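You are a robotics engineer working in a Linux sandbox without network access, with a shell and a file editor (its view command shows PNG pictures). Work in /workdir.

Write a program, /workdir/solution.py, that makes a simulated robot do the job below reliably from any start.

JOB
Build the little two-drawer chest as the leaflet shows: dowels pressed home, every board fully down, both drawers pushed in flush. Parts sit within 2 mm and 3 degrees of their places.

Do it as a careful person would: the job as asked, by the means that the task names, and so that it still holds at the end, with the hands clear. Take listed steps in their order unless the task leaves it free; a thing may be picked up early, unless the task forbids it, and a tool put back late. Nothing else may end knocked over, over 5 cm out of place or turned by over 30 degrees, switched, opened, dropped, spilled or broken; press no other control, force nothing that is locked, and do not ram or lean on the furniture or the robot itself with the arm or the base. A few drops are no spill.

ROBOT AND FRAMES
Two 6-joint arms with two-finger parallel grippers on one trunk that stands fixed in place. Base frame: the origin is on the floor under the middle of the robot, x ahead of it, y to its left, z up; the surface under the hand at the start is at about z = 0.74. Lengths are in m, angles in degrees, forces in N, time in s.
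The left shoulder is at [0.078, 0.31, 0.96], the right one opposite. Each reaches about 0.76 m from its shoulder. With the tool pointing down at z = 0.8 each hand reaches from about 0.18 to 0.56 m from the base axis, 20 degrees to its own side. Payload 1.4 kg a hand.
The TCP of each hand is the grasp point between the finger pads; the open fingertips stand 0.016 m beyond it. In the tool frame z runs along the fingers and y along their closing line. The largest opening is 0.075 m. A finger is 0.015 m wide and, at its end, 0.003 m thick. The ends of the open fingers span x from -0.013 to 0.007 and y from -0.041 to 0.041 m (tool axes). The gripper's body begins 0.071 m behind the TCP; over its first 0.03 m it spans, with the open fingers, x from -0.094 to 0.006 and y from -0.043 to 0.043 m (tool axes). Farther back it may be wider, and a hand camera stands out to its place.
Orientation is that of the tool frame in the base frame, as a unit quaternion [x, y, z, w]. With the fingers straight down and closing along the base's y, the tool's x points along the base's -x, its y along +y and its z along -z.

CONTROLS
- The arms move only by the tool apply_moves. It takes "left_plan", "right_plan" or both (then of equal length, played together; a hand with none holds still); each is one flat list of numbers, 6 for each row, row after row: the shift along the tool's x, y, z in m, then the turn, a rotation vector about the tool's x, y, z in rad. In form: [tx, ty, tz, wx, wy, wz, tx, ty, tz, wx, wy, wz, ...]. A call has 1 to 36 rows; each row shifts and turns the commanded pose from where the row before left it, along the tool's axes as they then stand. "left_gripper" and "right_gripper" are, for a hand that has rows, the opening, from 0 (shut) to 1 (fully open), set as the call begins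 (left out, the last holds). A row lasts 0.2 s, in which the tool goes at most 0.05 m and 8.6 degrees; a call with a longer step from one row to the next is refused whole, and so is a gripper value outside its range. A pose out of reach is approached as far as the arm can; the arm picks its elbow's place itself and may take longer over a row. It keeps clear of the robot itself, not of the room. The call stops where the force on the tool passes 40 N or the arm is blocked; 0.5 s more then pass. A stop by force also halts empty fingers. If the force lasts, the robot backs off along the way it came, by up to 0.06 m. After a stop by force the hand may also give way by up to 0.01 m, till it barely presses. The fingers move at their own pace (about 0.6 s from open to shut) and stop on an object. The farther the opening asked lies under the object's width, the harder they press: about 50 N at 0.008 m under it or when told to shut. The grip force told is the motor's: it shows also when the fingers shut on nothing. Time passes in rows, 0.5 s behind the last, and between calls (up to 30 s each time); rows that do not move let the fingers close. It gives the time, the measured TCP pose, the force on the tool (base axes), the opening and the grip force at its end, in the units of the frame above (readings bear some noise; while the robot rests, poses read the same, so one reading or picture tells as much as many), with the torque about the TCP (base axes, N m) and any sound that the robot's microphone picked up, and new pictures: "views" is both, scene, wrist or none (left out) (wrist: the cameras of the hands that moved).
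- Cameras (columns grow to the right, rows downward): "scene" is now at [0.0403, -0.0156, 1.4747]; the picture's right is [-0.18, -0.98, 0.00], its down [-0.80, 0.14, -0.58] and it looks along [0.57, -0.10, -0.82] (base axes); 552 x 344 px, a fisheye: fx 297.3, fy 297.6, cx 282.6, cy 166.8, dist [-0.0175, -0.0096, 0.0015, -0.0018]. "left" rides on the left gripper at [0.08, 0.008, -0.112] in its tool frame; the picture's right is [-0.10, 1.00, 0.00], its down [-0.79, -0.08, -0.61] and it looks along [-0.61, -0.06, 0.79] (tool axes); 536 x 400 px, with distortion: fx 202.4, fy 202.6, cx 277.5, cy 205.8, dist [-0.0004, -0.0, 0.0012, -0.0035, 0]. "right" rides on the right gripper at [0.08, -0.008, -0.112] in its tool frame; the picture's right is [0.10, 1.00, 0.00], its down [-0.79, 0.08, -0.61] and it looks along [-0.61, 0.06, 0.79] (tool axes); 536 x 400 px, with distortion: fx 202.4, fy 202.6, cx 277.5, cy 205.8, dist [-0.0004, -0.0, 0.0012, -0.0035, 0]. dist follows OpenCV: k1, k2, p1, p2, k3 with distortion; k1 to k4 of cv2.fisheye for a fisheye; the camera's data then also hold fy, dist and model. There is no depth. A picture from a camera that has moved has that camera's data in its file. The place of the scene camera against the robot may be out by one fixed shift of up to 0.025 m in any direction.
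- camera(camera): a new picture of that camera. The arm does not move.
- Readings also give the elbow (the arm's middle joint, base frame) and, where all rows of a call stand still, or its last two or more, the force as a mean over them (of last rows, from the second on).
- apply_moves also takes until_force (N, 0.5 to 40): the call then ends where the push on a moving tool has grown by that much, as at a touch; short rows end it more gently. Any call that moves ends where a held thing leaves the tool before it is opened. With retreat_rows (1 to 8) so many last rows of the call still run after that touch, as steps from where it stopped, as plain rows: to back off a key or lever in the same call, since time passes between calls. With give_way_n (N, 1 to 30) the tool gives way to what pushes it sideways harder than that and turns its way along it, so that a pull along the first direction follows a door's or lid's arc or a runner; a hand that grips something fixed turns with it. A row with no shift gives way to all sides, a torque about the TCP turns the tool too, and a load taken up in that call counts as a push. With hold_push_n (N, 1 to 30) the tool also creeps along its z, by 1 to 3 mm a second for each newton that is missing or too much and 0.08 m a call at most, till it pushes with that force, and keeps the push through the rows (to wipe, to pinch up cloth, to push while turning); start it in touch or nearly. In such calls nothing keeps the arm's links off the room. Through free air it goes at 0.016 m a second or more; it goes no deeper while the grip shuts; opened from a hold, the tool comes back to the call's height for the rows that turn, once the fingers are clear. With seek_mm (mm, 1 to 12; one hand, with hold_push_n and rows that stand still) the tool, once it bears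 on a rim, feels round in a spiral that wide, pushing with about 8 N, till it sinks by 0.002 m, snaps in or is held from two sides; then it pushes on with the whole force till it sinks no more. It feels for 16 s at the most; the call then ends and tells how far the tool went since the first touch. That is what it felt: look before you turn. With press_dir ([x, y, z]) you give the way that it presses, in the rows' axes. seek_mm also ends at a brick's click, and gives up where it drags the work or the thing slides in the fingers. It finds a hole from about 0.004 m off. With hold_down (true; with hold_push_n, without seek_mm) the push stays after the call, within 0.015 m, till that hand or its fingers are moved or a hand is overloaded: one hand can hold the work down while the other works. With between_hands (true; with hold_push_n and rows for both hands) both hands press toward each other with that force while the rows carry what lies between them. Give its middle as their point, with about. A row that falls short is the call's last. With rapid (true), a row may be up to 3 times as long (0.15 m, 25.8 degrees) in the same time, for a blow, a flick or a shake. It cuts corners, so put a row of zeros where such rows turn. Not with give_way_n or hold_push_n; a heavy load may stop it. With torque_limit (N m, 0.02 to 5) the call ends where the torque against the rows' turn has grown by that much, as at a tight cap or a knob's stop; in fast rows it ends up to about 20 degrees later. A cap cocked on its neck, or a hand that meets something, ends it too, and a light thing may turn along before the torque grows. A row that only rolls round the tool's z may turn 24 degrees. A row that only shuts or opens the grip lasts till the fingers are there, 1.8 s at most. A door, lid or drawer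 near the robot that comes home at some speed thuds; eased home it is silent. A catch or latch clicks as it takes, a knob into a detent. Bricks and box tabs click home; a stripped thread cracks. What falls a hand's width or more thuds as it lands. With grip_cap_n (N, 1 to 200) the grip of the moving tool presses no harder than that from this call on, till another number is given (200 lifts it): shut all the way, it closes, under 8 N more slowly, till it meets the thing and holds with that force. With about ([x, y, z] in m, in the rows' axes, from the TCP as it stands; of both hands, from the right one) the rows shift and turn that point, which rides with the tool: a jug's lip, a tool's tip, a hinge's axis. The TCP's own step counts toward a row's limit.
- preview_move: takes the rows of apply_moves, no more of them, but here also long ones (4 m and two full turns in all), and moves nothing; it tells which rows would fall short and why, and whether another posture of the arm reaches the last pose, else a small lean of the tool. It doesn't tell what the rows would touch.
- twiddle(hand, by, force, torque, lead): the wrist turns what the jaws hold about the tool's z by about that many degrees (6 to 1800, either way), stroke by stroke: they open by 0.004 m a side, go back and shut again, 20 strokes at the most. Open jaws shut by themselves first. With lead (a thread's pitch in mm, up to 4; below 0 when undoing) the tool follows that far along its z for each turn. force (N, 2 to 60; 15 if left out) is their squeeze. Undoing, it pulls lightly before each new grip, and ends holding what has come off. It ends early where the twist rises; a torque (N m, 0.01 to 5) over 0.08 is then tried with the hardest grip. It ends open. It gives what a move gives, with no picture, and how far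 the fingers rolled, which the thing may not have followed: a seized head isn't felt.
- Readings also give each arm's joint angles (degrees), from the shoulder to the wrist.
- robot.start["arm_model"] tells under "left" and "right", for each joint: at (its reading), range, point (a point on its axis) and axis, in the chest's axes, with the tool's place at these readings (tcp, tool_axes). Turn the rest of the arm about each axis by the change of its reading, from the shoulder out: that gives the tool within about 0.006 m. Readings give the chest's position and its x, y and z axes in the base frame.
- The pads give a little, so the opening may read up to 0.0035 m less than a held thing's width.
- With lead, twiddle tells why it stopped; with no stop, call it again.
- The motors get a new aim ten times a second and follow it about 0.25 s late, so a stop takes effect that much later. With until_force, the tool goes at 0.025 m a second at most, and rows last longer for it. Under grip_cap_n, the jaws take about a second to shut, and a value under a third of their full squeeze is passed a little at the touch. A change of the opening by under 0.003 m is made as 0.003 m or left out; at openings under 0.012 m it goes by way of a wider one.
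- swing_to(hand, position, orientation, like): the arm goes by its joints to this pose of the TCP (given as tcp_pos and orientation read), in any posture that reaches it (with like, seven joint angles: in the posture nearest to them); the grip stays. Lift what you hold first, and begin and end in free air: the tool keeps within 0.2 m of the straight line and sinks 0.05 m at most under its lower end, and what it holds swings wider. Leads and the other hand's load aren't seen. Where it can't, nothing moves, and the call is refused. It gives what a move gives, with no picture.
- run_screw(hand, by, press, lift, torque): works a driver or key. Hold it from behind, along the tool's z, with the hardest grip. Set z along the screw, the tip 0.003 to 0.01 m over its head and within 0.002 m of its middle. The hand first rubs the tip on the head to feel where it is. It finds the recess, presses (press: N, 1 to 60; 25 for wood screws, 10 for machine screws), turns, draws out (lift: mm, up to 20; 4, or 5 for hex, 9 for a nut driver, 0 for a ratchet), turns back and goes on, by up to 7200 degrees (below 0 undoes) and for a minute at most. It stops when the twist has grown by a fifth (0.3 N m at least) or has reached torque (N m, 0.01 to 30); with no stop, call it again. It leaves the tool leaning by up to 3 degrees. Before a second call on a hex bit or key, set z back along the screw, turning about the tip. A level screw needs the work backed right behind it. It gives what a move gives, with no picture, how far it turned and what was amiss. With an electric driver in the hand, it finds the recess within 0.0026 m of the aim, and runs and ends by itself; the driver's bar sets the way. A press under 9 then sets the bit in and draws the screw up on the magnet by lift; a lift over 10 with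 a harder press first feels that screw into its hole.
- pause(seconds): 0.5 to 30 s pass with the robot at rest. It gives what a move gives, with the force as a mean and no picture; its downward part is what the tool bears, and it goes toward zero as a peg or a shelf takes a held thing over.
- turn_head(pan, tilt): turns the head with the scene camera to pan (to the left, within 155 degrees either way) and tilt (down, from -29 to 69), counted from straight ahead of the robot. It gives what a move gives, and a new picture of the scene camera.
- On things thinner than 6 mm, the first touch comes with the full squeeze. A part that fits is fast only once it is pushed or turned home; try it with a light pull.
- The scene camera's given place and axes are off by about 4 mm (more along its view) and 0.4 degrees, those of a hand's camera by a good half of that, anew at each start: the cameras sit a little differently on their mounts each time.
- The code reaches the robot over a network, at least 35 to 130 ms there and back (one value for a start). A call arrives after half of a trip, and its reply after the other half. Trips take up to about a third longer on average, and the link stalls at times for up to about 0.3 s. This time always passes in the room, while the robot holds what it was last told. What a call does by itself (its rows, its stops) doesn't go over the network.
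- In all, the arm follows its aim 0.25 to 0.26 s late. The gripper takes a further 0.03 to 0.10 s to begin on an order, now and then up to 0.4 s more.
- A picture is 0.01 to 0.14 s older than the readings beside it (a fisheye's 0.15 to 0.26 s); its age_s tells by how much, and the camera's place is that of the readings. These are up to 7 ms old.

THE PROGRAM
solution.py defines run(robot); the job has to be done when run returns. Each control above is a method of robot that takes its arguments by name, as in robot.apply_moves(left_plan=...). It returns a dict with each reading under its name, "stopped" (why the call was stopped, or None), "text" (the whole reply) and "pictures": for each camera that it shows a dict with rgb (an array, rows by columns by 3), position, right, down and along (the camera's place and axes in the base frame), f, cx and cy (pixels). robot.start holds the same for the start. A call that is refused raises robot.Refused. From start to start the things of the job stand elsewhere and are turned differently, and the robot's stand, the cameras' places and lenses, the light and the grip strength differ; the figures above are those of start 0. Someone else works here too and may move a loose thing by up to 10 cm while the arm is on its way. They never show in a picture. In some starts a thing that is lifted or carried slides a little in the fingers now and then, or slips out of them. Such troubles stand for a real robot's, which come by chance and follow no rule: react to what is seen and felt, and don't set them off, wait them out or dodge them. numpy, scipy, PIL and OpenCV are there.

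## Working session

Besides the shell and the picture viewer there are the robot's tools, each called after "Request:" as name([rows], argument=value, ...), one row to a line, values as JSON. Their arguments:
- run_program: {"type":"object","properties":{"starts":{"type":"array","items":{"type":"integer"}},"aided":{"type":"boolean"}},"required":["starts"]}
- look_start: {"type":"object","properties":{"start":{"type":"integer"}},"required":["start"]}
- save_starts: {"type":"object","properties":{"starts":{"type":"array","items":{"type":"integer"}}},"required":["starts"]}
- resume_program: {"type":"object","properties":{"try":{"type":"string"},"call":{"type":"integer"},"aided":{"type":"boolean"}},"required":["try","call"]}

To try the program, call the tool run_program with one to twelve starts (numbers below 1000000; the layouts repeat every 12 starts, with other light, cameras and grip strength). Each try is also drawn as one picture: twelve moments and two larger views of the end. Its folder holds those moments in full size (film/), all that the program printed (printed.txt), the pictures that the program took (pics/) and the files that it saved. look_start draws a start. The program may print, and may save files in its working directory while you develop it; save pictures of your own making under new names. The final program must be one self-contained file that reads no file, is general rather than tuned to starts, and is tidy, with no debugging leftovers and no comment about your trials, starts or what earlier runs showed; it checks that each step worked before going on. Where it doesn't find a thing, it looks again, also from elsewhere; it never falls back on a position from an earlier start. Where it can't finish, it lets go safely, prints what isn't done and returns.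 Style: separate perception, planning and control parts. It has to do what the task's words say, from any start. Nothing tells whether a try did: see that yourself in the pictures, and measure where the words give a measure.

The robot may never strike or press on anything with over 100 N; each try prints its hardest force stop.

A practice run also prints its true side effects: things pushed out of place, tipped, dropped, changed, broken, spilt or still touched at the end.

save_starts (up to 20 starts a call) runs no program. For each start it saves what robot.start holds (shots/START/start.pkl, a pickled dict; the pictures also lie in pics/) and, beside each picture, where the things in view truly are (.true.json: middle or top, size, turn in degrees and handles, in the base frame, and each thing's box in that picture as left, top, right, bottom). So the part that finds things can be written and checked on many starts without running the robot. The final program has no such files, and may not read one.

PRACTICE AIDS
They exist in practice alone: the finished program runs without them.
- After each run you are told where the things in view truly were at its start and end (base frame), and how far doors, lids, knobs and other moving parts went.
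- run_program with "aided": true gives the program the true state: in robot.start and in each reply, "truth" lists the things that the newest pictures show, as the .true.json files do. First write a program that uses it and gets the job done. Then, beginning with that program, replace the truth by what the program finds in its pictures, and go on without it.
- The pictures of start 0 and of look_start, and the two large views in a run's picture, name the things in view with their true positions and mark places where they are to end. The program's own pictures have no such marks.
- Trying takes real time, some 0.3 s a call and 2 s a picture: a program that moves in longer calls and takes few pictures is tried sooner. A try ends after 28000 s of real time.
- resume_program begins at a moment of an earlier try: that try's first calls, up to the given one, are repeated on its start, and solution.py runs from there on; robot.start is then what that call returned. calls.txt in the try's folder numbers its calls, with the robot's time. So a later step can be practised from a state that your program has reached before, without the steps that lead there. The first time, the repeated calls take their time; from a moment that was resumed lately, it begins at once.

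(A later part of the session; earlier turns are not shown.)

```bash
cd /workdir; cat src/h_planner.py
```

```text
# ======================================================================================
# Planning: room to move, routes, grasps, meetings of the hands, and views
# ======================================================================================

class Space:
    """Tells how far a hand, with what it carries, stays from some obstacles."""

    PATCHES = [surface(lo, hi, min(0.005 + 0.2 * (TIP - hi[2]), 0.017)) for lo, hi, _ in make_hand('', 0, None).boxes]
    HAND = np.vstack(PATCHES)
    # How each of these points moves as the hand opens.
    OPENS = np.vstack([np.tile([0, np.sign(patch[:, 1].mean().round(6)) / 2, 0], (len(patch), 1)) for patch in PATCHES])

    def __init__(self, obstacles, load=None):
        self.solids = Solids(obstacles)
        self.points, self.opens = self.HAND, self.OPENS
        self.margin = 0.03 * (TIP - self.HAND[:, 2])
        if load:
            carried = apply(load.grip, load.shell())
            self.points, self.opens = np.vstack([self.points, carried]), np.vstack([self.opens, 0 * carried])
            self.margin = np.r_[self.margin, np.zeros(len(carried))]

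    def cloud(self, tools, opening):
        return apply(tools, self.points + np.asarray(opening)[..., None, None] * self.opens)

    def clearance(self, tools, opening, far=0.035):
        return (self.solids.distance(self.cloud(tools, opening), far) - self.margin).min(axis=-1)

    def leeway(self, tools, opening):
        """How far off sideways a hand may be when it comes down to these poses."""
        clouds = [self.cloud(raised(tools, up), opening) - self.margin[:, None] * UP for up in (0, 0.025)]
        return np.min([(self.solids.distance(cloud, 0.01, 8) - self.margin / 2).min(axis=-1) for cloud in clouds], axis=0)


def safety(leeway):
    """A score for the room to be off: 0 if ample, less if tight, falling fast once there is none."""
    return np.interp(leeway / MM, [-100, -2, 0, 1, 2, 3, 4], [-300, -16, -8, -4.5, -2, -0.6, 0])


def comfort(q):
    """A score for joint angles: 0 well inside their limits, less near them or at full stretch, minus infinity beyond."""
    room, stretch = joint_room(q), np.maximum(55 - q[..., 2] / DEG, 0)
    return np.where(room > 0, 3 * np.sqrt(np.clip(room / (12 * DEG), 0, 1)) - 3 - 0.03 * stretch, -np.inf)


class Choice:
    """A chosen way to hold something, or a stroke with its end; the tool's pose is in the frame of the grips it came from."""

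    def __init__(self, score=-np.inf, hand=None, tool=None, opening=0.0, width=0.0, end=None):
        self.score, self.hand, self.tool, self.opening, self.width, self.end = score, hand, tool, opening, width, end

    def __bool__(self):
        return bool(self.score > -14)


def best_of(choices):
    return max(choices, key=lambda choice: choice.score, default=Choice())


def other(hand):
    return HANDS[1 - HANDS.index(hand)]


def drawer_places(spacing, turns):
    """Poses at which a drawer rests safely on the board."""
    return [pose((x, y, 0), rot_z(turn)) @ pose((-0.055, 0, 0)) for turn in turns
            for x in np.arange(-0.15, 0.151, spacing) for y in np.arange(-0.324, 0.325, spacing)]


class Planner:
    def __init__(self, world, cal, arms, lenses):
        self.world, self.cal, self.arms, self.lenses = world, cal, arms, lenses
        self.random = np.random.default_rng(0)

    def tool(self, hand):
        return self.cal.tool(hand, self.arms[hand].q, self.arms[hand].sense)

    def hand(self, hand):
        return make_hand(hand, self.arms[hand].width, self.tool(hand))

    def trunk(self):
        return make_trunk(inverse(self.cal.board()))

    def things(self, ignore=()):
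        """The room, the robot's trunk, and all that stands on the table."""
        return [part for part in [self.world.room, self.trunk(), *self.world.parts()] if not part.hand and part not in ignore]

    def space(self, hand):
        """The room that a hand has now, with its load, among the things and the other hand."""
        beside = [part for part in (self.hand(other(hand)), self.world.load(other(hand))) if part]
        return Space(self.things() + beside, self.world.load(hand))

    def near(self, hand, tool):
        """Whether the other arm is near a pose of this hand, or near its way there."""
        way = np.linspace(self.tool(hand)[:3, 3], tool[:3, 3], 6)
        return (np.linalg.norm((way - self.tool(other(hand))[:3, 3])[:, :2], axis=1).min() < 0.3
                or self.apart(hand, np.linspace(self.arms[hand].q, self.cal.joints(hand, tool), 4)) < 0.06)

    def apart(self, hand, joints, beside=None):
        """The least room between the arms while one goes through some joint angles, and the other stays or does so too."""
        others = [skeleton(q, other(hand)) for q in ([self.arms[other(hand)].q] if beside is None else beside)]
        return min(elbow_room(one, another) for one in (skeleton(q, hand) for q in joints) for another in others)

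    def between(self, giver, giving, takings):
        """The room between the arms with one hand at a pose and the other at each of some."""
        return self.apart(giver, [self.cal.joints(giver, giving)], self.cal.joints(other(giver), np.array(takings)))

    def hides(self, hand, tools, part, ignore=()):
        """Whether other things hide a part from a hand's camera, a little above some poses."""
        eyes, point = (raised(tools, 0.03) @ inverse(self.cal.fingers[hand]))[..., :3, 3], part.pose[:3, 3] + 0.003 * UP
        return Solids(self.things([part, *ignore])).cast(point, eyes - point)[0] < 1

    def withdrawal(self, hand):
        """A pose a few centimetres off to which a hand gets clear of everything by the freest way."""
        tool = self.tool(hand)
        ways = unit([UP + back * -tool[:3, 2] + aside * tool[:3, 0] + 1e-3 for back in (0, 1, 4) for aside in (0, -1, 1, -3, 3)])
        tools = np.array([[shifted(tool, length * way) for way in ways] for length in (0.006, 0.018, 0.035)])
        clear = self.space(hand).clearance(tools, self.arms[hand].width, 0.02).sum(axis=0)
        return tools[-1, np.argmax(clear + 0.01 * ways[:, 2] + np.minimum(joint_room(self.cal.joints(hand, tools[-1])), 0))]

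    def ease(self, hand, tools, rise=0.03):
        """The comfort of the joints at some tool poses and above them."""
        return np.minimum(comfort(self.cal.joints(hand, tools)), comfort(self.cal.joints(hand, raised(tools, rise))) + 1)

    def above(self, hand, tool, height):
        """The pose straight over another, as near to a height as the joints allow."""
        tools = np.array([raised(tool, up) for up in np.linspace(height, 0.03, 10)])
        room = joint_room(self.cal.joints(hand, tools))
        return tools[np.argmax(room >= min(DEG, room.max()))]

    def lifted(self, hand, q, height):
        """Joint angles that put the tool higher, drawn in and tilted as far as that takes."""
        tool = self.cal.tool(hand, q)
        outward = self.cal.board()[:3, :3].T @ [np.cos(q[0]), np.sin(q[0]), 0]
        options = [pose(tool[:3, 3] + height * ([0, 0, 1] - inward * outward),
                        rot_about(tilt * DEG * np.cross(outward, [0, 0, 1])) @ tool[:3, :3])
                   for tilt in (0, 8, 16, 26, 38) for inward in (0, 0.4, 1)]
        joints = self.cal.joints(hand, np.array(options))
        return joints[np.argmax(joint_room(joints) > min(0, joint_room(q)))]

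    def route(self, hand, goal, opening):
        """Joint angles along a free way to the goal, and the clearance at each."""
        start, space = self.arms[hand].q, self.space(hand)
        ends = space.clearance(self.cal.tool(hand, np.array([start, goal])), opening).min() - 0.001
        apart = min(self.apart(hand, [start, goal]) - 0.002, 0)
        ups = [[[self.lifted(hand, q, h) for h in (0.025, 0.05, 0.09, 0.13)[:n]] for n in range(5)] for q in (start, goal)]
        ways = [[start, *a, *b[::-1], goal] for a in ups[0] for b in ups[1]]
        for _ in range(30):
            a, b = (up[self.random.integers(1, 5)] for up in ups)
            via = (a[-1] + b[-1]) / 2 + self.random.normal([0, -10, -5, 0, 0, 0], [12, 12, 15, 20, 15, 20]) * DEG
            ways.append([start, *a, np.clip(via, JOINT_LOW, JOINT_HIGH), *b[::-1], goal])
        levers = np.array([0.4, 0.4, 0.35, 0.25, 0.18, 0.12])
        lengths = [np.linalg.norm(np.diff(way, axis=0) * levers, axis=1) for way in ways]
        best, lowest = None, np.inf
        for i in np.argsort([length.sum() for length in lengths]):
            if lengths[i].sum() < lowest and np.all(np.isfinite(ways[i])):
                path = np.vstack([start] + [np.linspace(a, b, int(length / 0.015) + 2)[1:]
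                                            for a, b, length in zip(ways[i], ways[i][1:], lengths[i])])
                clear = space.clearance(self.cal.tool(hand, path), opening)
                cost = lengths[i].sum() * (1 + 25 * np.mean(np.square(np.maximum(1 - clear / 0.025, 0))))
                cost += 1000 * max(min(ends, 0.004) - clear.min(), 0) + 60 * max(min(ends, 0.015) - clear.min(), 0)
                if clear.min() > min(ends, 0.001) and cost < lowest and self.apart(hand, path[::2]) > apart:
                    best, lowest = (path, clear), cost
        if best is None:
            raise Trouble(f'the {hand} hand finds no free way')
        return best

    def choose(self, hand, grips, places, ignore=()):
        """The best of the grips for a part that is to be taken or left at each of some places."""
        tools = np.array(places)[:, None] @ grips.tools
        scores = grips.merits + self.ease(hand, tools).sum(axis=0)
        space, best = Space(self.things(ignore)), Choice()
        order = np.argsort(-scores)
        for batch in np.array_split(order, len(order) // 12 + 1):
            if len(batch) and scores[batch[0]] > max(best.score, -14):
                rated = scores[batch] + safety(space.leeway(tools[:, batch], grips.opening).min(axis=0))
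                best = best_of([best, Choice(rated.max(), hand, grips.tools[batch[rated.argmax()]], grips.opening, grips.width)])
        return best

    def leeway(self, choice, ignore=()):
        return Space(self.things(ignore)).leeway(choice.tool, choice.opening)

    def either(self, grips, places, ignore=()):
        return best_of([self.choose(hand, grips, places, ignore) for hand in HANDS])

    def vacant(self, part, places):
        """Those of some places where a part would stand free."""
        around, shell = Solids(self.things([part])), part.shell()
        return (place for place in places if around.distance(apply(raised(place, 0.003), shell), 0.01, 4).min() > 0.008)

    def asides(self, part, point):
        """Places, the nearest first, where a drawer or the loose top is out of a point's way, and grips to take it there."""
        if part is self.world.top:
            grips = TOP_GRIPS
            places = [pose((x, y, 0.025)) for x in (-0.13, -0.115, -0.1, -0.085) for y in np.arange(-0.05, 0.051, 0.01)]
        else:
            grips, places = DRAWER_GRIPS, drawer_places(0.012, heading(part.pose) + np.array([0, -20, 20, -45, 45]) * DEG)
        steps = np.array([step_between(part.pose, place) for place in places]) * [1, 1, 0, 0, 0, 0.06]
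        gaps = Solids([part]).distance(apply(part.pose @ inverse(np.array(places)), point), 0.07)
        tried, lengths = [part.pose], np.linalg.norm(steps, axis=1)
        for place in self.vacant(part, [places[i] for i in np.argsort(lengths - 3 * gaps) if lengths[i] < 0.2]):
            if len(tried) <= 12 and min(np.linalg.norm((place - known)[:2, 3]) for known in tried) > 0.019:
                tried.append(place)
                choice = self.either(grips, [part.pose, place], [part])
                if choice.score > -5:
                    yield place, choice

    def landing_level(self, part):
        """The level on which a part comes to rest if it falls from where it is."""
        around, upright = Solids(self.things([part])), pose([*part.pose[:2, 3], 0], rot_z(heading(part.pose)))
        levels = np.arange(part.pose[2, 3], TABLE * MM, -MM)
        gaps = around.distance(apply(upright, part.shell()) + levels[:, None, None] * UP, 0.01).min(axis=1)
        return levels[np.argmax(gaps < 0)] if np.any(gaps < 0) else TABLE * MM

    def handle(self, hand, moved):
        """The best hold on the work board for a hand that is to go along with it."""
        trunk, choices = Space([self.trunk()]), []
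        for grips in map(copy.copy, HANDLES[hand]):
            ends = moved @ grips.tools
            grips.merits = grips.merits / 3 + self.ease(hand, ends) + safety(trunk.clearance(ends, grips.opening))
            choices.append(self.choose(hand, grips, [np.eye(4)]))
        return best_of(choices)

    def relay(self, giver, part, grips, goals):
        """Two grips, back to back, for a long wall: one to take it up, one for the other hand to take it through its goals."""
        along, pairs = grips.tools[:, 0, 3], [(Choice(), Choice())]
        outward = grips.tools[:, 0, 0] * along > 0
        for least in (0.04, 0.06, 0.08, 0.095):
            first = self.choose(giver, grips.only(outward & (along < -least)), [part.pose], [part])
            if first:
                apart = Space([make_hand(giver, grips.opening, first.tool)]).clearance(grips.tools, grips.opening) > 0.015
                wrists = np.linalg.norm(apply(raised(grips.tools, 0.05), HAND_LINE) - apply(first.tool, -TOOL), axis=-1)
                apart &= wrists.min(axis=1) > ARM_GAP + 0.007
                pairs.append((first, self.choose(other(giver), grips.only(outward & (along > 0) & apart), goals, [part])))
        return max(pairs, key=lambda pair: pair[0].score / 3 + pair[1].score)

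    def second_grip(self, part):
        """The other hand's best grip on the upper edge of a held upright, from which the two hands can meet."""
        grips, giver = PASSING_GRIPS, Space([make_hand(part.hand, 0.03, inverse(part.grip))])
        gaps = np.min([giver.clearance(raised(grips.tools, up), 0.035, 0.02) for up in (0, 0.025, 0.05)], axis=0)
        for i in np.argsort(-grips.merits - 500 * gaps)[:24:3]:
            choice = Choice(0, other(part.hand), grips.tools[i], grips.opening, grips.width)
            with contextlib.suppress(Trouble):
                return choice, self.rendezvous(part, choice, 80 * DEG)
        raise Trouble(f'the hands find no way to pass the {part.name}')

    def rendezvous(self, part, choice, lean=0.0):
        """Where a held part is best offered to the other hand, upright or leaning by up to an angle."""
        low, high = [-0.15, -0.25, 0.04, -np.pi, -lean / 2, -lean], [0.15, 0.25, 0.16, np.pi, lean / 2, lean]
        draws = self.random.uniform(low, high, (12000 if lean else 4000, 6))
        places = np.array([pose(draw[:3], rot_z(draw[3]) @ rot_y(draw[4]) @ rot_x(draw[5])) for draw in draws])
        giving, taking, coming = (places @ tool for tool in (inverse(part.grip), choice.tool, raised(choice.tool, 0.05)))
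< truncated lines 254-290 >
            tools, openings, tolerances, merits = (np.array(column) for column in zip(*map(make, settings)))
            scores = merits + rough(tools)
            hopeful = np.argsort(-scores - safety(tolerances))[:effort * (70 if kept else 160)]
            hopeful = hopeful[np.isfinite(scores[hopeful])]
            if len(hopeful):
                leeways = np.minimum(room(tools[hopeful], openings[hopeful, None]).min(axis=1), tolerances[hopeful])
                kept += zip(scores[hopeful] + safety(leeways), settings[hopeful], tools[hopeful], openings[hopeful])
            kept = sorted(kept, key=lambda entry: -entry[0])[:round(4 + 80 * effort * width)]
            if not kept:
                return Choice()
            parents = np.array([entry[1] for entry in kept])[self.random.integers(len(kept), size=100 * effort)]
            reach = width * np.minimum(np.subtract(high, low), 2)
            settings = np.clip(parents + self.random.normal(size=parents.shape) * reach, low, high)
        score, _, tools, opening = kept[0]
        return Choice(score, None, tools[0], opening, end=tools[-1])

    def dowel_search(self, hand, dowel, make, low, high, ignore=()):
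        """The best of a family of grips or strokes that come down on a dowel."""
        def rough(tools):
            return self.ease(hand, tools).min(axis=1) - 2 * self.hides(hand, tools[:, 0], dowel, ignore)

        choice = self.search(make, low, high, rough, Space(self.things([dowel, *ignore])).leeway)
        choice.hand = hand
        return choice

    def salvage(self, part):
        """The best grip that gets round a fallen upright by moving along the fingers; the tool's pose is in its frame."""
        space, choices = Space(self.things()), []

        def make(family, settings):
            tool, merit = family(part, settings[1:])
            return [part.pose @ tool @ pose((0, 0, -gap)) for gap in (0, 0.007, 0.016, 0.03, 0.06)], settings[0], 0.004, merit

        def room(tools, openings):
            clear = space.clearance(tools, openings, 0.016) - [0, 0, 0, 0, 0.004]
            return np.where(clear > 0.0003, clear + 0.0007, clear - 0.0015)

        for hand, (family, low, high) in itertools.product(HANDS, FALLEN_GRIPS):
            choice = self.search(functools.partial(make, family), low, high,
                                 lambda tools: self.ease(hand, tools[:, [0, -1]]).sum(axis=1), room, 3)
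            if choice:
                choices.append(Choice(choice.score, hand, inverse(part.pose) @ choice.tool, choice.opening))
        return best_of(choices)

    def shove(self, part):
        """The stroke along a fallen upright's length that soonest brings one of its pins into the open."""
        around, own, choices = Solids(self.things([part])), Space([part]), []
        lengths, (lo, hi, _) = np.arange(0.025, 0.15, 0.01), part.boxes[0]
        for side, end in ((1, lo[0]), (-1, hi[0])):
            way = unit(side * part.pose[:3, 0] * [1, 1, 0])
            places = np.array([shifted(part.pose, length * way) for length in lengths])
            rooms = around.distance(apply(raised(places, 0.018), [(x * MM, 0, 0.085) for x in PEGS]), 0.018).max(axis=1)
            free = around.distance(apply(raised(places, 0.004), part.shell())).min(axis=1) > -0.004
            free &= np.all(np.abs(apply(places, part.middle())[:, :2]) < [0.125, 0.31], axis=1)
            gains = np.where(np.minimum.accumulate(free), 6 * rooms / 0.018 - lengths / 0.04, -4)
            stroke = np.array([-0.008, min(lengths[gains.argmax()], 0.05)])[:, None] * way
            grips = touches(apply(part.pose, [end, 0, hi[2] / 2]) - 0.003 * UP, way)
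            grips = grips.only(own.leeway(shifted(grips.tools, stroke[0]), 0.0) > 0.003)
            push = self.either(grips, [pose(shift) for shift in stroke], [part])
            if push.hand:
                start, end = (shifted(push.tool, shift) for shift in stroke)
                choices.append(Choice(push.score + gains.max(), push.hand, start, end=end))
        return best_of(choices)

    def squeeze(self, hand, dowel, ignore=()):
        """The best way for a hand to take a lying dowel at all."""
        low, high = [-3.5, -28 * DEG, -10 * DEG, -0.008, -0.003, 0.004], [3.5, 50 * DEG, 10 * DEG, 0.008, 0.003, 0.011]
        return self.dowel_search(hand, dowel, lambda settings: squeeze_grip(dowel, settings), low, high, ignore)

    def nudge(self, hand, dowel):
        """The best stroke to rake a lying dowel nearer, if it is far off, or else to push it clear of other things."""
        middle, beside = dowel.pose[:3, 3], Solids(self.things([dowel])[1:])
        outward = {arm: (middle - apply(inverse(self.cal.board()), SHOULDER[arm]))[:2] for arm in HANDS}

        def rake(settings):
            swing, tilt, side = settings
            tools = rake_stroke(dowel, np.arctan2(*outward[hand][::-1]) + swing, tilt, np.copysign(1, side))
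            return tools, 0.0, 0.004, -abs(swing) / (15 * DEG) - abs(tilt / DEG - 54) / 6

        def push(settings):
            azimuth, tilt, side, aside = settings
            tools = nudge_stroke(dowel, azimuth, tilt, np.sign(side) * 75 * DEG + side * 25 * DEG, aside)
            # Room that is gained only after more such strokes counts for less.
            strokes = np.arange(0, 7.1, 0.5)
            rooms = beside.distance(middle + 0.004 * UP + np.outer(NUDGE * strokes, unit((tools[1] - tools[0])[:3, 3])), 0.03, 20)
            gains = (rooms - rooms[0]) / NUDGE
            open_ = np.minimum.accumulate(gains) > -0.08
            weights = np.interp(strokes, [0, 1, 1.5, 7], [0, 1, 0.5, 0.25])
            gain = np.max(gains * weights, where=open_, initial=0) if open_[2] else -1
            merit = np.interp(gain, [-1, 0.1, 0.3, 1], [-30, -12, -6, 0]) - 8 * abs(tools[0, 2, 0]) - abs(aside) / 0.003
            return tools, 0.0, 0.004, merit

        if min(map(np.linalg.norm, outward.values())) > 0.64:
            return self.dowel_search(hand, dowel, rake, [-25 * DEG, 40 * DEG, -1], [25 * DEG, 59 * DEG, 1])
        return self.dowel_search(hand, dowel, push, [-3.5, 0, -1, -0.0025], [3.5, 54 * DEG, 1, 0.0025])

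    def laying(self, dowel, picker):
        """The tool pose for laying a held dowel down, and its place then: on the loose top, or else anywhere in the open."""
        on_top = apply(self.world.top.pose, [(x, y, 0.015) for x in (-0.03, -0.01, 0.01) for y in np.arange(-0.09, 0.1, 0.03)])
        points, open_ = resting_places(self.things(), (-0.12, 0.15, -0.32, 0.33), 0.03)
        anywhere = points[open_ & (Solids(self.things()).distance(points + 0.02 * UP) > 0.024)] - 0.0045 * UP
        for spots in (on_top[on_top[:, 0] > RAILS[0] * MM], anywhere):
            tool, place = self.laying_at(dowel, picker, spots)
            if tool is not None:
                return tool, place
        raise Trouble('there is no room to lay the dowel down')

    def laying_at(self, dowel, picker, spots):
        """The best way to lay a held dowel at one of some spots so that a hand can take it by one end."""
        ends = np.vstack([apply(dowel.grip, dowel.rounds[0][0]), TIP_CORNERS])
        turns = [tool_axes(azimuth * DEG, tilt * DEG) for azimuth in range(0, 360, 15) for tilt in range(-24, 57, 8)]
        tools = np.reshape([pose(spot - np.r_[R[:2] @ dowel.grip[:3, 3], (ends @ R[2]).min()], R)
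                            for R in turns for spot in spots], (-1, 4, 4))
        held = tools @ dowel.grip
        scores = self.ease(dowel.hand, tools) - 8 * np.abs(held[:, 2, 2]) + tools[:, 2, 2] ** 2 - 1
        for loose in self.world.loose_dowels():
            scores -= 6 * (np.linalg.norm((held - loose.pose)[:, :3, 3], axis=1) < 0.04)
        space, best = Space(self.things()), (-14, None, None)
        for i in np.argsort(-scores)[:400]:
            if scores[i] > best[0]:
                R = rot_z(np.arctan2(held[i, 1, 2], held[i, 0, 2])) @ rot_y(np.pi / 2)
                place = pose([*held[i, :2, 3], spots[i % len(spots), 2] + 0.004], R)
                picks = free_end_grips(place)
                # The dowel may come to rest a little off its place.
                leeways = space.leeway(picks.tools, picks.opening) - 0.005
                score = scores[i] + np.max(picks.merits + self.ease(picker, picks.tools) + safety(leeways))
                score += safety(space.leeway(raised(tools[i], 0.005), self.arms[dowel.hand].width + 0.01) - 0.003)
                best = max(best, (score, tools[i], place), key=lambda option: option[0])
        return best[1:]

    def meeting(self, dowel, leans, overlap):
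        """Poses of giver and taker for passing a held dowel, and the taker's lean; the overlap shrinks if it must."""
        giver, taker = dowel.hand, other(dowel.hand)
        hands, space = Space([make_hand(giver, 0.016, np.eye(4))]), Space(self.things())
        for overlap in np.arange(overlap, 0.008, -0.001):
            offsets = np.vstack([spun(dowel.grip @ FLIP) @ inverse(axial_grip(lean, overlap)) for lean in leans])
            gaps = (hands.solids.distance(hands.cloud(offsets, 0.018)) - 5 * hands.margin).min(axis=1)
            if np.sum(gaps > 0.0015) >= 4:
                break
        side = 1 if giver == 'left' else -1
        low, high = np.array([[0.32, -0.15, 0.86, -110, -10, -110], [0.5, 0.15, 1.06, 10, 100, 110]])
        draws = self.random.uniform(low, high, (3000, 6))
        for width in (0.08, 0.03, 0):
            tools = inverse(self.cal.board()) @ np.array([
                pose(d[:3], tool_axes(side * d[3] * DEG, d[4] * DEG, d[5] * DEG)) for d in draws])[:, None]
            takers = tools @ offsets
            scores = np.where(gaps > 0, 400 * np.minimum(gaps, 0.003), -np.inf) - 8 * tools[..., 2, 3]
            scores += comfort(self.cal.joints(taker, shifted(takers, 0.05 * (tools @ dowel.grip)[..., :3, 2])))
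            for hand, T in ((giver, tools), (taker, takers)):
                q, camera = self.cal.joints(hand, T), T @ inverse(self.cal.fingers[hand])
                scores += comfort(q) - np.nan_to_num(np.abs(q[..., 4]) + 0.3 * np.abs(q[..., 5]))
                scores += np.minimum(-camera[..., 2, 2], 0.4)
                scores += 60 * np.minimum(np.minimum(camera[..., 2, 3], apply(T, -TOOL)[..., 2] - 0.03) - 0.13, 0)
            parents = draws[np.argsort(-scores.max(axis=1))[:30]]
            draws = np.clip(np.repeat(parents, 25, axis=0) + self.random.normal(size=(750, 6)) * width * (high - low), low, high)
        for flat in np.argsort(-scores, axis=None)[:2000:5]:
            i, j = np.unravel_index(flat, scores.shape)
            if (np.isfinite(scores[i, j]) and self.between(giver, tools[i, 0], [takers[i, j]]) > 0.005
                    and space.clearance(np.array([tools[i, 0], takers[i, j]]), 0.02, 0.06).min() > 0.025):
                return tools[i, 0], takers[i, j], leans[j * len(leans) // len(offsets)]
        return None

    def viewpoints(self, hand, points, weights, obstacles):
        """Free tool poses whose camera frames some weighted points, and the points' worth from there; the best come first."""
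        count, base = 700, self.cal.board()
        aims = points[self.random.choice(len(points), count, p=weights / weights.sum())]
        draws = self.random.uniform([-70, -10, -100, 0.12], [70, 55, 100, 0.27], (count, 4))
        seat = inverse(self.cal.fingers[hand])
        tools = []
        for aim, (swing, tilt, roll, distance) in zip(aims, draws):
            outward = aim - apply(inverse(base), SHOULDER[hand])
            R = tool_axes(np.arctan2(outward[1], outward[0]) + swing * DEG, tilt * DEG, roll * DEG)
            ray = unit([*self.random.uniform([-0.8, -0.6], [0.8, 0.6]), 1])
            tools.append(pose(aim - R @ apply(seat, distance * ray), R))
        tools = np.array(tools)
        joints = self.cal.joints(hand, tools)
        tools, joints = (values[joint_room(joints) > 3 * DEG] for values in (tools, joints))
        local = apply(inverse(tools @ seat), points)
        framed = np.all(np.abs(local[..., :2]) < [1.15, 0.85] * local[..., 2:], axis=-1)
        worth = framed * weights * np.minimum(1, 0.18 / np.maximum(np.linalg.norm(local, axis=-1), 0.01)) ** 2
        worth *= np.exp(-0.15 * np.linalg.norm(joints - self.arms[hand].q, axis=1))[:, None]
        space = Space(obstacles, self.world.load(hand))
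        for i in np.argsort(-worth.sum(axis=1)):
            if space.clearance(tools[i], self.arms[hand].width) > 0.02:
                yield tools[i], worth[i]

    def view(self, hand, points, weights, floor, taken=()):
        """The tool pose over a floor whose camera shows most of some weighted points, and how much that is.

        It differs from those of the pictures that have been taken.
        """
        best = None, 0
        options = (option for option in self.viewpoints(hand, points, weights, self.things()) if option[0][2, 3] > floor)
        for tool, worth in itertools.islice(options, 40):
            if worth.sum() <= best[1]:
                break
            eye = (tool @ inverse(self.cal.fingers[hand]))[:3, 3]
            solids = Solids(self.things()[1:] + [make_hand(hand, self.arms[hand].width, tool)])
            gain = worth[solids.cast(eye, points - eye)[0] > 0.98].sum()
            gain *= min([1] + [np.linalg.norm(picture.pose[:3, 3] - eye) / 0.16 for picture in taken])
            if gain > best[1]:
                best = tool, gain
        return best

    def vantage(self, hand, part, way=()):
        """The tool pose whose camera best tells how a part stands to the chest, and the doubt that is left.

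        It keeps clear of the hand that holds the part, on their way through some places.
        """
        tools = [place @ inverse(part.grip) for place in (part.pose, *way)] if part.hand else []
        tools += [raised(tool, 0.045) for tool in tools[-1:]]
        busy = [make_hand(part.hand, 0.03, tool) for tool in tools]
        joints = [q for q in (self.cal.joints(part.hand, tool) for tool in tools) if np.all(np.isfinite(q))]
        own, chest = (apply(thing.pose, thing.shell(0.04)) for thing in (part, self.world.chest))
        points = np.vstack([own, chest[np.argsort(Solids([part]).distance(chest, 0.2))[:len(own)]]])
        lens, best = copy.copy(self.lenses[hand]), (None, np.inf)
        obstacles = self.things() + busy + [part.at(place) for place in (part.pose, *way)]
        options = self.viewpoints(hand, points, np.ones(len(points)), obstacles)
        options = (tool for tool, _ in options if not joints or self.apart(hand, [self.cal.joints(hand, tool)], joints) > 0.03)
        for tool in itertools.islice(options, 50):
            lens.pose = tool @ inverse(self.cal.fingers[hand])
            blockers = self.things([part, self.world.chest]) + busy[:1] + [make_hand(hand, self.arms[hand].width, tool)]
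            best = min(best, (tool, foresee(lens, part, self.world.chest, blockers)), key=lambda option: option[1])
        return best
```

```bash
cd /workdir; cat src/g_grips.py src/k_board.py
```

```text
# ======================================================================================
# Planning: ways to hold the parts
# ======================================================================================

TIP_CORNERS = np.array([[FINGER_FRONT, 0, 16], [FINGER[0, 1], 0, 16]]) * MM
TIP_MIDDLE = TIP_CORNERS.mean(axis=0)
FLIP = pose(R=rot_x(np.pi))
DOWEL_END = np.array([0, 0, 0.015])
PAD_DEPTH = 0.0033
NUDGE = 0.025
FINGER_TAPER = 11.3 * DEG
# For each tilt of the hand, the middle and the half length of the pad's stretch that meets a lying dowel.
PAD_CHORD = np.array([(-28, -8, 8), (-15, -2.9, 8.6), (0, -1.7, 7.6), (15, 0.4, 6.3), (30, 3.8, 3.8), (45, 6, 3.3)])


class Grips:
    """Tool poses in some part's frame, with their merits, the hand's opening and the width to be held."""

    def __init__(self, opening, options, width=0.0):
        self.opening, self.options, self.width = opening, options, width
        self.tools = np.reshape([tool for tool, _ in options], (-1, 4, 4))
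        self.merits = np.array([merit for _, merit in options])

    def __add__(self, more):
        return Grips(self.opening, self.options + more.options, self.width)

    def only(self, wanted):
        return Grips(self.opening, list(itertools.compress(self.options, wanted)), self.width)


def tips_at(point, R, x, opening=0.0):
    """The tool pose with this x of the fingertips over a point and their lowest corner level with it."""
    over = R @ [x, 0, TIP]
    lowest = (TIP_CORNERS @ R[2]).min() - abs(R[2, 1]) * (opening / 2 + FINGER[0, 2] * MM)
    return pose(point - np.r_[over[:2], lowest], R)


def axial_grip(lean, overlap, depth=0.007):
    """Pose in the tool frame of a dowel that is held by so much of its length, with its z pointing out."""
    R = rot_y(lean)
    pad = TIP_MIDDLE - [0.002, 0, depth]
    return pose(pad + R[:, 2] * (((TIP_CORNERS - pad) @ R[:, 2]).max() + DOWEL_END[2] - overlap), R)


def spun(T, count=24):
    """A pose turned about its own z by equal steps."""
    return np.array([T @ pose(R=rot_z(a)) for a in np.linspace(0, 2 * np.pi, count, endpoint=False)])


def stands(dowel):
    return abs(dowel.pose[2, 2]) > 0.8


def standing_grips(point, overlap, leans):
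    """Ways to hold a dowel by its upper end while it stands with its middle at a point; the first lean is the best."""
    return Grips(0.02, [(tool, -abs(lean - leans[0]) / 5) for lean in leans
                        for tool in spun(pose(point) @ FLIP) @ inverse(axial_grip(lean * DEG, overlap))])


def free_end_grips(place):
    """Ways to take a lying dowel that leave one of its ends free."""
    middle, axis = place[:3, 3], place[:3, 2]
    turns = [(way, tilt, tool_axes(np.arctan2(way[1], way[0]), tilt * DEG)) for way in (axis, -axis) for tilt in (0, 8, 16)]
    # A dowel that escapes shoots off by its free end, which should not point at the table's front edge.
    return Grips(0.018, [(tips_at(middle + 0.0045 * way - [0, 0, PAD_DEPTH], R, FINGER_FRONT * MM),
                          -abs(tilt - 5) / 20 - ramp(0.2 * way[0] - middle[0], 0.12, 0.25)) for way, tilt, R in turns])


def plumb(tool, grip, foot):
    """The tool pose near a given one at which the held dowel stands upright with its foot at a point."""
    axis = tool[:3, :3] @ grip[:3, 2]
    turn = np.cross(axis, [0, 0, -1])
    R = rot_about(turn / np.sinc(np.arccos(np.clip(-axis[2], -1, 1)) / np.pi)) @ tool[:3, :3]
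    return pose(foot - R @ apply(grip, DOWEL_END), R)


def clamped(grip, lengthwise):
    """A dowel's pose in the tool frame once the shut fingers have drawn it in line, with z toward its free end."""
    axis = np.array([0.0, 1, 0]) if lengthwise else unit(grip[:3, 2] * [1, 0, 1])
    middle = grip[:3, 3] * [1, 0, 1]
    axis = axis if axis @ (middle - TIP_MIDDLE + [0.002, 0, 0.004]) >= 0 else -axis
    across = np.array([1.0, 0, 0]) if lengthwise else np.array([axis[2], 0, -axis[0]])
    return pose(middle, np.c_[across, np.cross(axis, across), axis])


def squeeze_grip(dowel, settings):
    """Any closing of the fingers on a lying dowel: its tool poses, opening, tolerance and merit.

    The settings are the azimuth, tilt and lean of the hand, the dowel's offsets along and across
    the pads, and the spare opening.
    """
    azimuth, tilt, lean, along, across, spare = settings
    R = rot_z(azimuth) @ rot_x(lean) @ tool_axes(0, tilt)
    axis = np.abs(dowel.pose[:3, 2] @ rot_z(azimuth))
    skew = np.arctan2(axis[1], axis[0])
    opening = 0.008 * axis[0] + 0.029 * axis[1] + spare
    middle, half = (np.interp(tilt / DEG, PAD_CHORD[:, 0], PAD_CHORD[:, i]) * MM for i in (1, 2))
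    point = dowel.pose[:3, 3] + rot_z(azimuth) @ [along, across, -PAD_DEPTH]
    tolerance = min(spare / 2 - abs(across) + 0.001, half - abs(along) + 0.001 + 0.008 * axis[0] ** 2)
    shallow = abs(np.sin(lean)) * (opening / 2 + 0.003 + 0.015 * axis[1])
    # A dowel that lies askew has to swing round between the pads, and shoots off if their stretch is short.
    swing = np.interp(skew / DEG, [0, 25, 50, 58, 74, 81, 90], [0, 0.4, 2, 4, 4, 0.6, 0.2]) * (1 + 1.5 * ramp(tilt / DEG, 25, 42))
    merit = -swing - abs(tilt) - (shallow / 0.0014) ** 2
    return [tips_at(point, R, middle, opening)], opening, tolerance, merit - abs(along) / 0.012


def nudge_stroke(dowel, azimuth, tilt, roll, aside):
    """The poses between which the straight edge of the shut fingers pushes a lying dowel."""
    R = tool_axes(azimuth, tilt, roll)
    way = unit(R[:, 0] * [1, 1, 0])
    start = dowel.pose[:3, 3] - way * (0.01 + 0.012 * abs(dowel.pose[:3, 2] @ way)) + aside * np.cross(UP, way)
    behind = 0.005 * np.sin(tilt) * R[:, 2] * [1, 1, 0]
    tool = tips_at(start + behind - [0, 0, 0.003], R, FINGER_FRONT * MM)
    return np.array([tool, shifted(tool, (NUDGE + 0.006) * way)])


def rake_stroke(dowel, azimuth, tilt, side):
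    """The poses between which the shut fingers, laid flat over a lying dowel, drag it back.

    A dowel that lies across the stroke rolls toward the tips, so the stroke ends before it gets there.
    """
    R, outward = tool_axes(azimuth, tilt, side * 90 * DEG), rot_z(azimuth)[:, 0]
    skew = np.arccos(abs(dowel.pose[:3, 2] @ outward))
    crest = dowel.pose[:3, 3] + 0.0036 * UP + outward * (0.0016 + np.cos(skew) * min(0.013, 0.007 / np.sin(skew + 1e-6)))
    overhang = 0.0058 / np.cos(tilt + FINGER_TAPER)
    flat = [-0.002, -np.sign(R[2, 1]) * (FINGER[0, 2] * MM + FINGER_TAPER * overhang), TIP - overhang]
    tool = pose(crest - R @ flat, R)
    return np.array([tool, shifted(tool, -outward * (1.9 * (overhang - 0.004) + 0.014 * np.cos(skew) ** 4))])


def face_grip(upright, settings):
    """Any closing of the fingers on an upright's faces, over its upper edge or an end: the tool's pose in its frame, and the merit.

    The settings are the place of the tips, the angle at which the fingers come, the camera's
    side, two turns of the pads against the faces, and the offset across them.
    """
    along, z, angle, side, skew, twist, across = settings
    lo, hi, _ = upright.boxes[0]
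    R, tip = rot_y(angle) @ tool_axes(np.pi * (side > 0), 0), np.array([np.interp(along, [-1, 1], [lo[0], hi[0]]), 0, z])
    depth = np.abs((np.where(R[:, 2] < 0, hi, lo) - tip) / (R[:, 2] + 1e-9))[::2].min()
    hold = min(depth - hi[1] * abs(np.tan(skew)), tip[0] - lo[0] + 0.005, hi[0] - tip[0] + 0.005, hi[2] - z + 0.003)
    merit = np.interp(hold / MM, [0, 7, 10, 18], [-30, -6, -2, 0]) - max(depth / MM - 30, 0) / 2 - abs(along) - abs(angle)
    tool = pose(tip, R) @ pose((0, across, 0), rot_x(skew) @ rot_z(twist)) @ pose(-TIP_MIDDLE)
    return tool, merit - (skew / 0.35) ** 2 - (twist / 0.2) ** 2


def pin_grip(_, settings):
    """Any closing of the fingers on one of an upright's pins: the tool's pose in its frame, and the merit."""
    which, spin, lean, overlap, depth = settings
    tool = pose((PEGS[int(which > 0)] * MM, 0, 0.07), rot_x(np.pi) @ rot_z(spin)) @ inverse(axial_grip(lean, overlap, depth))
    return tool, np.interp(overlap / MM, [5, 7, 9], [-8, -3, -1]) - abs(lean) / 2 - (0.007 - depth) / 0.003


def drawn_in(tool, width):
    """The tool's pose in an upright's frame once fingers that stop at a width have drawn a pin or the faces in line."""
    if width < 0.011:
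        return tool
    y, z, pad = [0, np.sign(tool[1, 1]), 0], unit(tool[:3, 2] * [1, 0, 1]), TIP_MIDDLE - [0, 0, 0.005]
    return pose(apply(tool, pad) * [1, 0, 1], np.c_[np.cross(y, z), y, z]) @ pose(-pad)


def wall_grips(start, end, depth, width, tilts=(-24, -12, 0, 12, 20, 28, 36), leans=(0,), spacing=12.5):
    """Ways to take a wall from above, between two points of its upper edge, the middle being best; all lengths in millimetres."""
    length = np.linalg.norm(np.subtract(end, start))
    start, end = np.array(start) * MM, np.array(end) * MM
    options = []
    for way, tilt, lean in itertools.product((end - start, start - end), tilts, leans):
        R = rot_z(np.arctan2(way[1], way[0])) @ rot_x(lean * DEG) @ tool_axes(0, tilt * DEG)
        for share in np.linspace(0, 1, 2 * int(length / spacing / 2) + 1):
            point = start + share * (end - start) - [0, 0, depth * MM]
            merit = -abs(tilt - 8) / 20 - abs(lean) / 2 - abs(share - 0.5) * length / 40
            options.append((pose(point - R @ TIP_MIDDLE, R), merit))
    return Grips((width + 11) * MM, options, width * MM)


def touches(point, way, tilts=(0, 10, 20, 30)):
    """Ways to put the tips of the shut fingers to a point, for pushing along a direction."""
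    turns = [tool_axes(azimuth * DEG, tilt * DEG, roll * DEG)
             for azimuth in range(-90, 91, 15) for tilt in tilts for roll in (-90, -45, 0, 45, 90)]
    return Grips(0.0, [(pose(point - R @ TIP_MIDDLE - way * np.abs(R[:, 0] @ way) * 0.006, R), 8 * (R[:, 2] @ way - 1))
                       for R in turns])


def front_touches(point):
    """Ways to lay the broad end of the shut fingers across a point of the chest's front."""
    turns = [(tool_axes(0, tilt * DEG, roll * DEG), tilt) for tilt in (22, 28, 34, 40, 46) for roll in (-90, 90)]
    edges = [TIP_MIDDLE + [0, np.sign(R[0, 1]) * FINGER[0, 2] * MM, 0] for R, _ in turns]
    return Grips(0.0, [(pose(point - R @ edge, R), -abs(tilt - 30) / 20) for (R, tilt), edge in zip(turns, edges)])


UPRIGHT_GRIPS = wall_grips((-31, 0, 75), (19, 0, 75), 20, 15)
PASSING_GRIPS = wall_grips((-55, 0, 75), (45, 0, 75), 20, 15)
# The families of grips for a fallen upright, with the ranges of the opening and of their settings.
FALLEN_GRIPS = [(face_grip, [0.02, -1, 0.02, -1.4, -1, -0.7, -0.3, -0.01], [0.045, 1, 0.07, 1.4, 1, 0.7, 0.3, 0.01]),
                (pin_grip, [0.014, -1, -3.5, -0.7, 0.006, 0.004], [0.024, 1, 3.5, 2.1, 0.01, 0.007])]
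BACK_GRIPS = wall_grips((-100, 0, 73), (100, 0, 73), 18, 3, tilts=(-12, 0, 12, 20, 28, 34, 40))
TOP_GRIPS = wall_grips((61.5, -60, 40), (61.5, 60, 40), 20, 12)
FRONT_GRIPS = wall_grips((4, -25, 73), (4, 25, 73), 18, 8)
DRAWER_GRIPS = (FRONT_GRIPS + wall_grips((116.2, -25, 63), (116.2, 25, 63), 18, 5)
                + wall_grips((35, -52.6, 63), (85, -52.6, 63), 18, 5) + wall_grips((35, 52.6, 63), (85, 52.6, 63), 18, 5))
KNOB_GRIPS = Grips(0.028, [(pose((-0.016, 0, 0.039), tool_axes(0, tilt * DEG)) @ pose((0.004, 0, -0.009)), 0)
                           for tilt in (44, 52, 60)], 0.017)
# What each hand can take hold of to slide the work board: the dowel holder, and the pairs of clips.
HANDLES = {'right': [wall_grips((-105, HOLDER_Y, 11.3), (105, HOLDER_Y, 11.3), 8, 30, tilts=(0, 10, 20, 30), leans=(0, -7, 7))],
           'left': [wall_grips((side * x - 5, y, 16), (side * x + 5, y, 16), 7, 2 * half + 12,
                               tilts=(0, 6, 12, 16, 20, 24), spacing=5)
                    for y, x, half in RACKS for side in (-1, 1)]}


# ======================================================================================
# The job: handling parts, and bringing the work within reach
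# ======================================================================================

IN_HAND = spread(1.2, 0.3, 1.2, 0.5, 2, 0.4)


class Bench:
    """Takes hold of parts and moves them about."""

    def __init__(self, survey):
        self.survey, self.rig, self.world, self.cal, self.plan = survey, survey.rig, survey.world, survey.cal, survey.plan

    def line_up(self, hand, aim, gap, point=TIP_MIDDLE, way=UP, within=0.0008, turn=DEG, tries=4):
        """Brings a hand, under the cameras' eyes, to a gap short of the pose that the aim gives by the latest pictures."""
        for _ in range(3):
            self.rig.settle(hand, shifted(aim(), gap * way), point, within, tries, way, turn)
            self.rig.look(hand)
            if self.world.chest.lost:
                raise Trouble('the chest is not where it was')
            if self.rig.is_at(hand, shifted(aim(), gap * way), point, 1.5 * within, way, 1.5 * turn):
                break

    def grip(self, hand, *widths):
        """Shuts the fingers, and checks that they have stopped on something of one of these widths."""
        width = self.rig.set_fingers(hand, 0)
        if not any(max(wanted - 0.004, 0.001) < width < wanted + 0.0025 for wanted in widths):
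            raise Trouble(f'the {hand} fingers have missed their hold')
        return width

    def check_hold(self, part, doubt=IN_HAND):
        """Measures how a part sits in the fingers, even if it has swung round between them."""
        part.doubt(doubt, self.rig.tool(part.hand))
        pictures, seen = self.rig.look(part.hand)
        if self.rig.arms[part.hand].width < 0.001:
            raise Trouble(f'the {part.name} has slipped from the fingers')
        if part.lost:
            tool = self.rig.tool(part.hand)
            swung = [tool @ pose(R=rot_y(angle * DEG)) @ part.grip for angle in range(-60, 61, 8)]
            place = track_down(pictures[0], part, self.world.besides(part), swung, spread(4, 4, 4, 3, 3, 3))
            part.grip, part.lost = part.grip if place is None else inverse(tool) @ place, False
            self.rig.carry()
        return part in seen

    def take(self, part, choice, errand=None):
        """Grips a wall of a part from above and lifts the part clear."""
        hand = choice.hand
        self.rig.go(hand, raised(part.pose @ choice.tool, 0.05), choice.opening)
        part.stir(0.7)
        if part not in self.rig.look(hand)[1]:
            part.lost = True
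            raise Trouble(f'the {part.name} is not where it was')
        self.line_up(hand, lambda: part.pose @ choice.tool, 0.028, within=0.0012)
        self.rig.glide(hand, part.pose @ choice.tool)
        self.rig.settle(hand, part.pose @ choice.tool, within=0.0015, tries=2)
        self.rig.look(hand)
        self.pinch(part, choice)
        part.taken_from, part.errand, part.base = part.pose, errand, None
        self.lift(part)
        self.check_hold(part)

    def lift(self, part):
        """Raises a held part until it is out of whatever guides it."""
        for _ in range(3):
            self.rig.rise(part.hand, 0.03)
            if Solids(self.plan.things()).distance(apply(part.pose, part.shell())).min() > 0.002:
                break

    def pinch(self, part, choice):
        """Shuts the fingers on a wall, which draws it in line with them."""
        self.grip(choice.hand, choice.width)
        off = step_between(choice.tool, inverse(part.pose) @ self.rig.tool(choice.hand))
        part.hand, part.grip = choice.hand, inverse(choice.tool @ step_pose(off * [1, 0, 1, 0, 1, 0]))

    def pass_on(self, part, choice, place):
        """Has the other hand take a held wall over its upper edge, at a place."""
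        giver, taker = part.hand, choice.hand
        self.bring(part, place)
        self.rig.travel(taker, part.pose @ raised(choice.tool, 0.05), choice.opening + 0.006)
        for gap in (0.028, 0.028, 0):
            self.rig.look(*HANDS)
            self.rig.settle(taker, part.pose @ raised(choice.tool, gap), within=0.0015, tries=3)
        self.pinch(part, choice)
        self.rig.set_fingers(giver, choice.opening + 0.006)
        self.rig.glide(giver, self.plan.withdrawal(giver))
        self.rig.park(giver)
        self.check_hold(part)

    def hover(self, part, base, place, point=(0, 0, 0), way=UP, within=0.0008, turn=0.4 * DEG, tries=7):
        """Lines up a point of a held part with a place in the frame of a base."""
        point = apply(part.grip, point)
        self.line_up(part.hand, lambda: base.pose @ place @ inverse(part.grip), 0, point, way, within, turn, tries)

    def bring(self, part, place):
        self.rig.go(part.hand, place @ inverse(part.grip))
        self.check_hold(part)

    def set_down(self, part, place):
        hand = part.hand
        self.bring(part, raised(place, 0.025))
        self.hover(part, self.world.board, raised(place, 0.006), within=0.002, turn=DEG, tries=4)
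        self.rig.glide(hand, raised(place, -0.0015) @ inverse(part.grip), 0.003)
        self.rig.release(hand, self.rig.arms[hand].width + 0.012)
        part.rest(place[2, 3])
        self.rig.rise(hand, 0.04)
        self.rig.look(hand)

    def deliver(self, part):
        """Sets a part down at the end of its errand; should that fail, its errand is to go back."""
        place, part.errand = part.errand, part.taken_from
        self.set_down(part, place)

    def fetch(self, part, last_grips, goals, grips=None, stages=()):
        """Takes up a part so that it can go through its goals, and sets it down for a new grip where that is needed."""
        for _ in range(4):
            choice, stage = self.plan.transfer(part, last_grips, goals, grips or last_grips, stages)
            if not choice:
                break
            self.take(part, choice, stage)
            if stage is None:
                return
            self.deliver(part)
        raise Trouble(f'no hand can bring the {part.name} to its place')

    def push_down(self, point, force):
        """Presses on a point with the shut fingers."""
        choice = self.plan.either(touches(point + 0.008 * UP, -UP), [np.eye(4)])
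        if not choice:
            raise Trouble('no hand can press there')
        self.rig.go(choice.hand, raised(choice.tool, 0.015), 0.0)
        self.line_up(choice.hand, lambda: choice.tool, -0.003, within=0.0015)
        self.rig.press(choice.hand, force)
        self.rig.relax(choice.hand)
        self.rig.rise(choice.hand, 0.035)

    def take_handle(self, hand, moved):
        for _ in range(3):
            choice = self.plan.handle(hand, moved)
            if not choice:
                raise Trouble(f'the {hand} hand finds no hold on the work board')
            over = self.plan.above(hand, choice.tool, 0.05 if hand == 'right' else 0.075)
            self.rig.go(hand, over, choice.opening)
            self.survey.update_dowels(self.rig.look(hand)[0][0])
            if self.plan.leeway(choice) > 0.002:
                break
        self.rig.settle(hand, over, within=0.002)
        self.line_up(hand, lambda: choice.tool, 0.014, within=0.0012)
        self.rig.glide(hand, choice.tool)
        self.grip(hand, choice.width)
        return choice.opening

    def slide_board(self, goal):
        """Slides the work board with both hands to a pose in the base frame."""
        start = self.cal.board()
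        moved = inverse(start) @ goal
        openings = {hand: self.take_handle(hand, moved) for hand in HANDS}
        first = {hand: self.rig.tool(hand) for hand in HANDS}
        way = unit(moved[:3, 3])
        forces = {hand: 6 * way + 4 * UP for hand in HANDS}
        try:
            for _ in range(20):
                left_over = max((apply(moved, first[hand][:3, 3]) - self.rig.tool(hand)[:3, 3]) @ way for hand in HANDS)
                if left_over < 0.005:
                    break
                ends = {hand: shifted(moved @ first[hand], -max(left_over - 0.02, 0) * way) for hand in HANDS}
                self.rig.follow({hand: self.rig.course(hand, raised(end, (self.rig.tool(hand) - end)[2, 3]), forces[hand])
                                 for hand, end in ends.items()}, 0.006)
                # Pushing along the table also drives the soft arms up or down; they are kept lifting a little.
                forces = {hand: 0.7 * np.clip(self.rig.arms[hand].force[2] + 3, -15, 15) * UP for hand in HANDS}
        finally:
            self.rig.relax(*HANDS)
            before, after = (np.array([tools[hand][:3, 3] * [1, 1, 0] for hand in HANDS])
                             for tools in (first, {hand: self.rig.tool(hand) for hand in HANDS}))
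            R = rot_z(np.diff([np.arctan2(*(ends[0] - ends[1])[1::-1]) for ends in (before, after)])[0])
            self.survey.shift_board(start @ pose(after.mean(axis=0) - R @ before.mean(axis=0), R), 4 * MM, 0.7 * DEG)
            self.world.dowels = []
            for hand in HANDS:
                self.rig.set_fingers(hand, openings[hand])
            for hand in HANDS:
                self.rig.rise(hand, 0.09, 0.012)
            for hand in HANDS:
                self.rig.look(hand)
```

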